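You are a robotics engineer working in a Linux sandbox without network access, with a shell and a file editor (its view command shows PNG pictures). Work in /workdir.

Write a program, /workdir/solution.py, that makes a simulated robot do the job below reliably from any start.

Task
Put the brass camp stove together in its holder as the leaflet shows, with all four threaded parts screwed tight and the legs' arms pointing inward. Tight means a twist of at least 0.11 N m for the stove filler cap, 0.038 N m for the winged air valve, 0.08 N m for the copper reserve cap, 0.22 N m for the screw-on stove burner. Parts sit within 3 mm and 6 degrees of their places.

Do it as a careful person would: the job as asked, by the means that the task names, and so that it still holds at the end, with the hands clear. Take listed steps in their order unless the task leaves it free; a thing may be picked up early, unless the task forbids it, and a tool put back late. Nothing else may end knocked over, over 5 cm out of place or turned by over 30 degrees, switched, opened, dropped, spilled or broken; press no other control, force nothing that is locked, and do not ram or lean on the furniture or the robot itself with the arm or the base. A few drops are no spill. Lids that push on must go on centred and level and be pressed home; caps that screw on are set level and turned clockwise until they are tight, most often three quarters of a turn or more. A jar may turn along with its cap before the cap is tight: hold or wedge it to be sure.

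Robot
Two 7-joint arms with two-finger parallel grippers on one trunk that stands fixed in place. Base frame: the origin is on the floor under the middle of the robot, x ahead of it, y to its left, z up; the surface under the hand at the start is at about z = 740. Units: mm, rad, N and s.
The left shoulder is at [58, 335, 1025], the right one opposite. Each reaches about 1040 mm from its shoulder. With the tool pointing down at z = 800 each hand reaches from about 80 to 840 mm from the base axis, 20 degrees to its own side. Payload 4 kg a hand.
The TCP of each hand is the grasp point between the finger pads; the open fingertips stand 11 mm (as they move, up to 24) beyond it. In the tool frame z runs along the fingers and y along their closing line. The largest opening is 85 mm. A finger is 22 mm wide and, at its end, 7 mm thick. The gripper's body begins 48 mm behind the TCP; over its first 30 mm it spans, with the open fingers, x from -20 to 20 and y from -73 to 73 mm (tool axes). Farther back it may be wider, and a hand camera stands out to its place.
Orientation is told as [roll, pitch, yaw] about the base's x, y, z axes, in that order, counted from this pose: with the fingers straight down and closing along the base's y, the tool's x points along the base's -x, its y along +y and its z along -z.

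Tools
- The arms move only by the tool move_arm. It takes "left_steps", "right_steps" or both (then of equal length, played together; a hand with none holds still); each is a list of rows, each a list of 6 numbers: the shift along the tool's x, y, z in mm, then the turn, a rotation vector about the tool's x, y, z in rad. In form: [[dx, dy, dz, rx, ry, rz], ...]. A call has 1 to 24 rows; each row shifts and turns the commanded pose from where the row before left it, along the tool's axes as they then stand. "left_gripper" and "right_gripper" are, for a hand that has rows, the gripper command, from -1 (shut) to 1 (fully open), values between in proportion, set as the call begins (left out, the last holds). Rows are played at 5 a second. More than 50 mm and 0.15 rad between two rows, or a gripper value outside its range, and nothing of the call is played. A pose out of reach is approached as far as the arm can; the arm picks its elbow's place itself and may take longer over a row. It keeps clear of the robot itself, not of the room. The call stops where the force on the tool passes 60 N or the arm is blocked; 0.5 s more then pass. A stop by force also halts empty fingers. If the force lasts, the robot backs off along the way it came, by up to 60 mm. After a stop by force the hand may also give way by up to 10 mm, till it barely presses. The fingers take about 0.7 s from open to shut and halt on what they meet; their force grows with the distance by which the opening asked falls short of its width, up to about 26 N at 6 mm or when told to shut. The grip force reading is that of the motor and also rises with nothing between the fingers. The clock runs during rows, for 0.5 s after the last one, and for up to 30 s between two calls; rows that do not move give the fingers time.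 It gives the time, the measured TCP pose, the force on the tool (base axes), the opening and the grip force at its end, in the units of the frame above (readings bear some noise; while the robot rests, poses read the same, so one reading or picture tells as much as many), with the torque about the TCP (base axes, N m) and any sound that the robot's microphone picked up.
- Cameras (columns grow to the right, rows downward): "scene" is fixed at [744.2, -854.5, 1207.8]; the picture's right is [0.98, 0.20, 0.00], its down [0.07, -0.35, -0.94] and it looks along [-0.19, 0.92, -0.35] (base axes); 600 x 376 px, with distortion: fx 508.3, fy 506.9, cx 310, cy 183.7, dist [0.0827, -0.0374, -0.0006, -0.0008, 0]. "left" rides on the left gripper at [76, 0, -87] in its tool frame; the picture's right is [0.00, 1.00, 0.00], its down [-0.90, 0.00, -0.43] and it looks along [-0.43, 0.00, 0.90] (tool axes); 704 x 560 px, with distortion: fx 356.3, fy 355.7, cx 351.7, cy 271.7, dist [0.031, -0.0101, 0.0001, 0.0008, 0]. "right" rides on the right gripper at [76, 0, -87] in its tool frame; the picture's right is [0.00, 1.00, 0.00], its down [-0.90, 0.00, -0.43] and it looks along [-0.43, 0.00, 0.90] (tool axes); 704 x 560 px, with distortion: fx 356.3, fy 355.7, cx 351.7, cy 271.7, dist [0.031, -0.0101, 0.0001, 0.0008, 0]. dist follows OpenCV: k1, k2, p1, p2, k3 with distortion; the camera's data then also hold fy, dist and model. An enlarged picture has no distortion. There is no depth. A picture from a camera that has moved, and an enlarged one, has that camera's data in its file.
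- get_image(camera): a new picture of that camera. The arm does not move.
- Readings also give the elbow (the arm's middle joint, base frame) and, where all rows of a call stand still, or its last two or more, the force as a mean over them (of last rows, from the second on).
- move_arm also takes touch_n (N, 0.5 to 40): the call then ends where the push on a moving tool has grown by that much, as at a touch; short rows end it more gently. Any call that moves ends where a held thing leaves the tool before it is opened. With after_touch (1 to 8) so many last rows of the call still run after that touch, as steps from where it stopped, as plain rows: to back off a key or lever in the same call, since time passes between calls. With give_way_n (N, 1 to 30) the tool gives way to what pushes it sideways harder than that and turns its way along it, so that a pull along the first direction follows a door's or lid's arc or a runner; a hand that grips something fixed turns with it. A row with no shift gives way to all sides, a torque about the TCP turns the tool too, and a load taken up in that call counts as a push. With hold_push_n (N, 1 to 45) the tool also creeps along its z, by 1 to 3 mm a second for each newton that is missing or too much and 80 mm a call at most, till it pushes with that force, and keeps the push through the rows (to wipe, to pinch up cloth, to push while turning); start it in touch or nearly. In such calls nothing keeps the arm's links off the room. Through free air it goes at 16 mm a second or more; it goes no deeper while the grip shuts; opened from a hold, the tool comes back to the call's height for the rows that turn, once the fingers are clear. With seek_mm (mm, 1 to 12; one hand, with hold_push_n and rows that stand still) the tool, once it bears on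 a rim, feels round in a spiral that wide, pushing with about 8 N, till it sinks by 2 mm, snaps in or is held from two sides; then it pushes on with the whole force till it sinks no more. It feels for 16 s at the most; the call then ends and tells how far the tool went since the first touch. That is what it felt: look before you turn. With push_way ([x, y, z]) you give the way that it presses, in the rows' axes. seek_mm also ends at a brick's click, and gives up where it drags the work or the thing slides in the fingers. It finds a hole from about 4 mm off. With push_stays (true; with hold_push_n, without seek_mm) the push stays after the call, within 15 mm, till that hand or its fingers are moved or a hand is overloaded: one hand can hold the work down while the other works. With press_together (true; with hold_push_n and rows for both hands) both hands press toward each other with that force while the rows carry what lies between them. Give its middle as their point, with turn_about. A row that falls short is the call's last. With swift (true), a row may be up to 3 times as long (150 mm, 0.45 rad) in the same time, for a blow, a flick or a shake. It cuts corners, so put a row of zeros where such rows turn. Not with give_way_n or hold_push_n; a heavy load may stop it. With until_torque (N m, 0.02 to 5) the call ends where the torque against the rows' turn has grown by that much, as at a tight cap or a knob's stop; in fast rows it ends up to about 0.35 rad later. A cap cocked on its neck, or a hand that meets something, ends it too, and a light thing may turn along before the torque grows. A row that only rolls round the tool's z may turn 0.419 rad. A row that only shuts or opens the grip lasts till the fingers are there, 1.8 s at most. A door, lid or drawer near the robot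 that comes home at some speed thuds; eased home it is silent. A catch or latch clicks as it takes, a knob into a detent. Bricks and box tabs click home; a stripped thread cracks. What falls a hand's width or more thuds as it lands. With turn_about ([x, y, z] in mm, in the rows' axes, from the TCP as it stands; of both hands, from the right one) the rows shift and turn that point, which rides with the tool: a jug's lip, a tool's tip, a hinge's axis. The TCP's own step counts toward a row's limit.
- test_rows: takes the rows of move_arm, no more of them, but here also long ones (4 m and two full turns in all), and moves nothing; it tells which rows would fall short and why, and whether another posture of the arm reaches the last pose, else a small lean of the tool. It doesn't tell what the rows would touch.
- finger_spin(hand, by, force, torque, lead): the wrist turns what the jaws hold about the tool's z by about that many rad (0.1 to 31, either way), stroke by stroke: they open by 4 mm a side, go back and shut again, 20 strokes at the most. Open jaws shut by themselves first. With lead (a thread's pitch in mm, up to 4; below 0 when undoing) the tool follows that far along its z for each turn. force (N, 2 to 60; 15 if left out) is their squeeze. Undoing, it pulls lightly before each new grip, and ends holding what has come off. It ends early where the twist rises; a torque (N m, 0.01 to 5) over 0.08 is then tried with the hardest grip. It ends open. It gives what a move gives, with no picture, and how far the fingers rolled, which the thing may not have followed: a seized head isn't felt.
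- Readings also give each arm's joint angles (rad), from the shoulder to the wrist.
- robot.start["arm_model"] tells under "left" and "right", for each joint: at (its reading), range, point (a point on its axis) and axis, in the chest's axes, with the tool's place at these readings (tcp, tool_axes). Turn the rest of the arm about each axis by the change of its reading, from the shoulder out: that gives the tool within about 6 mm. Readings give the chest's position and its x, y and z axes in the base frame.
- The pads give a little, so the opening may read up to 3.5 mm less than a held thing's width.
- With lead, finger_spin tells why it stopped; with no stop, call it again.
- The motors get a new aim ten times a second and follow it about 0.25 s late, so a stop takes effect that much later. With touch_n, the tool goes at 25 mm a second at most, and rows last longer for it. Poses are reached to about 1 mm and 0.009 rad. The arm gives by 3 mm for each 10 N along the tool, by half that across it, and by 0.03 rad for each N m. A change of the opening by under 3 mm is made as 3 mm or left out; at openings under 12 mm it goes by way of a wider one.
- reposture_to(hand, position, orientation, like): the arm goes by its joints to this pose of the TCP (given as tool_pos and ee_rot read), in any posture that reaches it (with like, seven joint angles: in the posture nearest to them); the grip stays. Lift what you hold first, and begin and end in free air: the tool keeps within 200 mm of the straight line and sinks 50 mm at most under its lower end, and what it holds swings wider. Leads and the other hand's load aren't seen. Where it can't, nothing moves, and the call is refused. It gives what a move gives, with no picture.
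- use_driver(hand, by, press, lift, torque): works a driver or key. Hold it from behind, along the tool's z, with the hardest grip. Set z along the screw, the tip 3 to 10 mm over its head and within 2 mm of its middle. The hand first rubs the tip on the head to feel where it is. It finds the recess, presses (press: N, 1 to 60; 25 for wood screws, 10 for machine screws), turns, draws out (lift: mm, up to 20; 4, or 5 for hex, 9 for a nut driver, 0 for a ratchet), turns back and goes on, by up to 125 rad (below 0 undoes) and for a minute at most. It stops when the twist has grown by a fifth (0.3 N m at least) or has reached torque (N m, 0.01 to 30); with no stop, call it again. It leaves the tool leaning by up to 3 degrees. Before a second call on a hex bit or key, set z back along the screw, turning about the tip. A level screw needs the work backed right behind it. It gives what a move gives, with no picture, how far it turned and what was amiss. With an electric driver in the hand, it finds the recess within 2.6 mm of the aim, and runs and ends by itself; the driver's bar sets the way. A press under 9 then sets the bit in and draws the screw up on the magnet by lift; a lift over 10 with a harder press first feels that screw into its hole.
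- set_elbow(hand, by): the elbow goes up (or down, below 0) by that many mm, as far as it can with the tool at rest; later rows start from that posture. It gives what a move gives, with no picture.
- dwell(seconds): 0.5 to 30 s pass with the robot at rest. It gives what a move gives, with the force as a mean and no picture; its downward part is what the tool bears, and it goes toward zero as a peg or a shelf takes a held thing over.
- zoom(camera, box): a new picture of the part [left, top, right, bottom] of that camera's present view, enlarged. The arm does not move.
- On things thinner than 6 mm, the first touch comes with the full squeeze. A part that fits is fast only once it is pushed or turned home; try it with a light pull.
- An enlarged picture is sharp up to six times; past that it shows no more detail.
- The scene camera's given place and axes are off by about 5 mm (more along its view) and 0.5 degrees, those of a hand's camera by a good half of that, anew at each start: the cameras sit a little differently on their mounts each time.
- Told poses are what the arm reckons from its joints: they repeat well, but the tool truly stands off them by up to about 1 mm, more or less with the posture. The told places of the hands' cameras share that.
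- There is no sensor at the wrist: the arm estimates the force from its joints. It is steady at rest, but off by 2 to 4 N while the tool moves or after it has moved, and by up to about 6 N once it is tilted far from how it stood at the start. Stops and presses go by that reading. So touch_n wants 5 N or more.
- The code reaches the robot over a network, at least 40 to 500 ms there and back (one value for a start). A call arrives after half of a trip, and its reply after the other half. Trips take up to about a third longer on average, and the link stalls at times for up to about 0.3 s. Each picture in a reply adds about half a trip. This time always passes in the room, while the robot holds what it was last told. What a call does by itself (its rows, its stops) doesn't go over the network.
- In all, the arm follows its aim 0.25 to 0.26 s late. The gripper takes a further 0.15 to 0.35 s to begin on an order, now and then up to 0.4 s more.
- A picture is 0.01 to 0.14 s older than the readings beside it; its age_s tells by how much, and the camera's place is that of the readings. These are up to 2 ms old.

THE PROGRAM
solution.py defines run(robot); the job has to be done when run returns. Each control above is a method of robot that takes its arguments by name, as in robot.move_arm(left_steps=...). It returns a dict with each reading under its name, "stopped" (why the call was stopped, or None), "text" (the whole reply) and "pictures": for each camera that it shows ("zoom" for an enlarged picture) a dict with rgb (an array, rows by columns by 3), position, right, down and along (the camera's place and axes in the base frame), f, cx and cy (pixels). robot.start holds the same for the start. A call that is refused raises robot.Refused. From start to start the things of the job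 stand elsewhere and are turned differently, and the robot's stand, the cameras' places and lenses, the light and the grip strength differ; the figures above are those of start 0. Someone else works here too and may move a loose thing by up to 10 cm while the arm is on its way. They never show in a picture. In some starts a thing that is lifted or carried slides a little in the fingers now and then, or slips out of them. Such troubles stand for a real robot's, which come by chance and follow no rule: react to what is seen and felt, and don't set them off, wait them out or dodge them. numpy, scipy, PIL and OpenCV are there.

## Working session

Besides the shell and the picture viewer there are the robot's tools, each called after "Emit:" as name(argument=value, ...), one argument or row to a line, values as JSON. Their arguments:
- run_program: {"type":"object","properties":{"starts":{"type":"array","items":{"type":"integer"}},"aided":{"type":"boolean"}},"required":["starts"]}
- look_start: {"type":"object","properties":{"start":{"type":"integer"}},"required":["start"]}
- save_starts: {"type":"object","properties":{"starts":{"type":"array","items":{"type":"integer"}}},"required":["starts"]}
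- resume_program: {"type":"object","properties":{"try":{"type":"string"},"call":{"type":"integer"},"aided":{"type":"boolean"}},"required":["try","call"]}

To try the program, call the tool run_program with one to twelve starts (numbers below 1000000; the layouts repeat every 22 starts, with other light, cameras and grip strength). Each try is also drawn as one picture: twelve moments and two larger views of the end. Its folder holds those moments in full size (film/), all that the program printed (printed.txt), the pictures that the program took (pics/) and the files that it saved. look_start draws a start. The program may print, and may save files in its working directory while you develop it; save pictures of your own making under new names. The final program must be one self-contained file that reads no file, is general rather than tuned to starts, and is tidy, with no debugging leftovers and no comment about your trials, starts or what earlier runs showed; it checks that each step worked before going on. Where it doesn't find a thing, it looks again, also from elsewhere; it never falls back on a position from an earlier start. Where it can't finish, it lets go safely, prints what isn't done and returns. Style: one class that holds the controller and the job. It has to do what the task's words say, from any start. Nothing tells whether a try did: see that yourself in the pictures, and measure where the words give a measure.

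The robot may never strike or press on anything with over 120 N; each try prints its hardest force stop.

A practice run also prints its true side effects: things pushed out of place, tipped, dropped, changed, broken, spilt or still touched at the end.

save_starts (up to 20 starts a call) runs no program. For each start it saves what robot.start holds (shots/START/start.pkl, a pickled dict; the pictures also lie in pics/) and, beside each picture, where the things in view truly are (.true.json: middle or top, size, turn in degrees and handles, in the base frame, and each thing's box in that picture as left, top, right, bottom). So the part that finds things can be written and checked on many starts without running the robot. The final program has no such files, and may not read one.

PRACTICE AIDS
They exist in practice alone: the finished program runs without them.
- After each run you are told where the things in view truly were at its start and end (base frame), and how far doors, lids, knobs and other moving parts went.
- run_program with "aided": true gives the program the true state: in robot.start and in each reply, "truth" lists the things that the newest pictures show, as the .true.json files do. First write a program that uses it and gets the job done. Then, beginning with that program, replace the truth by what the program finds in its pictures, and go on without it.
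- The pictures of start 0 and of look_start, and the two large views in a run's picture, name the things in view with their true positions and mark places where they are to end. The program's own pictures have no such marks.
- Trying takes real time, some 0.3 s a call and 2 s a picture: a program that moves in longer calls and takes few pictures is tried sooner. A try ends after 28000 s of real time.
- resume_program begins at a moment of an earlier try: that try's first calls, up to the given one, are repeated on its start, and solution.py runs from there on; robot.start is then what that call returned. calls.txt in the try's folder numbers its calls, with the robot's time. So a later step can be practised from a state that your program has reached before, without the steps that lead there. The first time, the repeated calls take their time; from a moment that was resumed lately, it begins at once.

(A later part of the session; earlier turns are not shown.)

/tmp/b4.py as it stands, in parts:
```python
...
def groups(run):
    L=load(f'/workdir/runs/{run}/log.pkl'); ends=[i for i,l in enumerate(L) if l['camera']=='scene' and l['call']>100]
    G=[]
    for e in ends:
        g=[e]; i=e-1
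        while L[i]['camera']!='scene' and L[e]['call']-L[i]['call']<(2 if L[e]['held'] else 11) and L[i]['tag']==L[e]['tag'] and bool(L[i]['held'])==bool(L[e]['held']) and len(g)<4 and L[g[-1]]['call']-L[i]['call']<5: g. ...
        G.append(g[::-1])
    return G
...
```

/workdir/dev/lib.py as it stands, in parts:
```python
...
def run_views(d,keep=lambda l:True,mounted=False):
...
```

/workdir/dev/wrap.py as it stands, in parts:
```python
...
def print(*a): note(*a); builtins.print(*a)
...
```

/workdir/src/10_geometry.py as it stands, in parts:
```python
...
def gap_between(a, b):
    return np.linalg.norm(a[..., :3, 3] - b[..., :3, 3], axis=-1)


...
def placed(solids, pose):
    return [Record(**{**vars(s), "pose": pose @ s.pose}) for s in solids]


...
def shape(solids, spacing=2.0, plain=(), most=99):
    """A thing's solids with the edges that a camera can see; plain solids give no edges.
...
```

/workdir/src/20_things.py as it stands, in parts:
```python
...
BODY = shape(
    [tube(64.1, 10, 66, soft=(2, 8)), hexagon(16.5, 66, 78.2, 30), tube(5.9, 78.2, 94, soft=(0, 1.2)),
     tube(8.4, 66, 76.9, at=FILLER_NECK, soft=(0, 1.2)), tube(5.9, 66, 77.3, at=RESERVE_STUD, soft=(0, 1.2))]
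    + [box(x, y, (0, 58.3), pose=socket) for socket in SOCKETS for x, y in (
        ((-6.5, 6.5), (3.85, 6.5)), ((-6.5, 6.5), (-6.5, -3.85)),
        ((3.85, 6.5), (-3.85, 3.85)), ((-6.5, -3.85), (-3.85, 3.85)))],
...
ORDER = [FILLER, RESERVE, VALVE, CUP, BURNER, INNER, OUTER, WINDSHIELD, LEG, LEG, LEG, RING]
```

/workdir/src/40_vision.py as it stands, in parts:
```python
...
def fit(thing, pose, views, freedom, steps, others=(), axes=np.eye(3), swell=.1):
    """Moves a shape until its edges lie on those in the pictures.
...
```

```bash
cd /workdir; export OMP_NUM_THREADS=1 OPENBLAS_NUM_THREADS=1; cat > /tmp/b5.py <<'E'
import sys; runs=sys.argv[1:]; __name__='x'
exec(open('/tmp/b4.py').read())
for run in runs:
    G=groups(run); want=set(sum(G,[])); V={v.log['index']:v for v in run_views('/workdir/runs/'+run,lambda l:l['index'] in want,True)}
    b0=b=V[G[0][-1]].log['body']; out=[]; old=[]
    for g in G:
        W=[V[i] for i in g]; l=W[-1].log
        o=[s for k,p in zip(ORDER,l['parts']) if p is not None for s in placed(k.shape.solids,p)]
        if l['held']: o+=placed(next(k for k in ORDER if k.name==l['held'][0]).shape.solids,l['tool']@l['held'][1])
        F=[fit(BODY,b,W,(2,2,0,0,0,2),st,o) for st in ((.5,.4,.3),(1.5,1,.6,.4,.3))]
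        f=F[F[1].share>F[0].share+.04]; b=f.pose; out.append([*(b-b0)[:2,3],f.share,gap_between(F[0].pose,F[1].pose)]); old.append((l['body']-b0)[:2,3])
    out=np.array(out); old=np.array(old); print(run,b0[:2,3],b[:2,3],'jit new',np.diff(out[:,:2],axis=0).std(0),'old',np.diff(old,axis=0).std(0),'min share',out[:,2].min().round(2),'max diff',out[:,3].max().round(1)); print('  y',' '.join(f'{x:.1f}' for x in out[:,1]),flush=True)
E
R=$(ls runs | grep ^025); (python /tmp/b5.py $(echo $R | cut -d' ' -f1-6) > /tmp/o1 &  python /tmp/b5.py $(echo $R | cut -d' ' -f7-12) > /tmp/o2; wait); cat /tmp/o1 /tmp/o2
```

```text
025_start11 [669.97 -49.59] [668.55 -48.23] jit new [0.38 0.65] old [0.33 0.94] min share 0.4 max diff 0.5
  y 0.9 1.0 0.1 0.3 0.2 0.7 1.5 0.1 0.8 0.9 0.6 0.7 0.6 -0.4 0.5 0.2 -0.2 -0.1 -0.3 0.3 -0.2 0.9 0.2 0.3 1.1 1.2 0.2 0.1 1.4
025_start15 [635.98  56.49] [635.66  55.83] jit new [0.31 0.35] old [0.33 0.37] min share 0.51 max diff 0.0
  y -0.1 -0.1 -0.2 -0.2 0.5 -0.0 -0.4 -0.2 -0.2 -0.1 -0.3 0.2 -0.2 0.1 0.0 0.2 -0.4 -0.1 0.1 -0.0 0.2 -0.1 -0.3 -0.6 -0.6 -1.3 -1.7 -1.0 -0.7
025_start16 [565.61  56.55] [565.4   56.64] jit new [0.32 0.23] old [0.33 0.25] min share 0.57 max diff 0.0
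  y -0.0 0.4 -0.1 -0.1 -0.8 -0.6 -0.7 -0.9 -0.5 -0.5 -0.6 -0.4 -0.2 0.0 0.0 0.0 0.1 0.2 0.1 0.1 0.4 0.2 0.0 0.0 0.1 0.1 0.2 0.1 0.1
025_start17 [540.15  -9.99] [539.82 -10.22] jit new [0.31 0.33] old [0.3  0.39] min share 0.47 max diff 3.1
  y 0.0 0.7 -0.1 0.2 0.5 0.2 0.3 -0.6 -0.1 -0.2 0.1 0.2 0.2 -0.2 -0.2 -0.1 -0.0 0.1 -0.1 -0.2 0.1 0.1 -0.2 -0.2 -0.5 -0.3 -0.4 0.2 -0.2
025_start18 [566.15 126.78] [566.22 127.09] jit new [0.3  0.43] old [0.3  0.54] min share 0.56 max diff 0.0
  y -0.3 -0.5 -0.1 0.1 -0.5 0.3 -0.0 0.8 0.3 0.1 0.0 0.1 -0.3 -0.1 0.2 -0.0 0.2 0.1 -0.2 -0.2 0.3 0.1 -0.2 -0.3 0.1 0.2 -0.9 -0.4 0.3
025_start19 [565.37  56.9 ] [566.1   56.47] jit new [0.22 0.35] old [0.23 0.63] min share 0.58 max diff 0.0
  y 0.2 0.8 -0.0 -0.3 -0.1 0.0 0.1 0.9 0.2 0.1 0.0 0.2 -0.3 -0.7 -0.4 -0.8 -0.6 -1.1 -0.9 -0.9 -0.9 -0.6 -0.7 -0.6 -0.5 -0.5 -0.4
025_start25 [565.61  56.5 ] [565.47  56.18] jit new [0.2  0.24] old [0.2 0.3] min share 0.59 max diff 0.0
  y 0.0 0.1 -0.0 -0.1 -0.0 0.4 0.4 0.4 0.8 0.3 0.3 0.2 0.1 0.3 0.2 0.3 0.2 0.1 0.0 0.2 0.1 0.2 0.0 0.3 -0.1 0.2 0.3 -0.2 -0.4 -0.3
025_start26 [671.26  21.43] [671.02  22.38] jit new [0.28 0.35] old [0.41 0.85] min share 0.6 max diff 0.0
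  y 0.0 -0.5 -0.5 -0.7 -0.1 -0.3 -0.1 -0.5 -0.3 0.2 0.0 -0.0 -0.4 -0.2 -0.3 -0.2 0.2 -0.4 0.0 -0.5 -0.1 0.4 0.3 0.1 -0.1 0.5 0.7 1.1 1.0
025_start28 [601.02  92.56] [600.81  92.33] jit new [0.27 0.32] old [0.28 0.37] min share 0.59 max diff 0.0
  y -0.1 -0.8 0.1 -0.3 -0.1 0.1 0.0 0.1 0.1 0.1 0.5 0.4 -0.1 -0.0 0.2 0.1 -0.2 0.2 -0.1 0.1 0.1 -0.0 -0.1 0.1 -0.0 0.0 -0.5 -0.1 -0.2
025_start35 [565.19  57.47] [565.24  58.91] jit new [0.32 0.46] old [0.33 0.85] min share 0.52 max diff 0.0
  y -0.0 -0.2 -0.7 -0.5 0.3 0.0 0.0 -0.0 -0.1 -0.8 -0.5 -0.6 -0.3 -0.3 0.2 -0.1 0.1 0.1 -0.3 -0.4 -0.1 0.3 -0.2 0.2 0.2 -0.2 -0.3 0.5 0.1 1.7 1.4
025_start36 [601.47 -49.65] [600.43 -49.59] jit new [0.36 0.49] old [0.5  1.01] min share 0.56 max diff 0.0
  y 0.0 0.1 0.1 0.2 0.9 0.2 0.1 0.2 -0.2 0.0 -0.9 -0.6 -1.0 -0.3 -0.2 -0.3 0.2 -0.5 -0.2 -0.4 0.2 0.1 -0.1 0.2 -0.0 -0.8 0.6 0.3 0.1
025_start7 [707.09  56.45] [707.03  56.15] jit new [0.31 0.55] old [0.29 0.63] min share 0.48 max diff 0.0
  y -0.2 -0.7 0.0 0.3 0.9 0.3 0.1 0.1 -0.7 -0.2 -0.8 -0.5 -0.0 0.1 -0.2 -0.3 -0.4 0.1 -0.3 -0.5 0.9 -0.0 0.4 0.0 0.4 0.1 0.9 -0.2 -0.3
```

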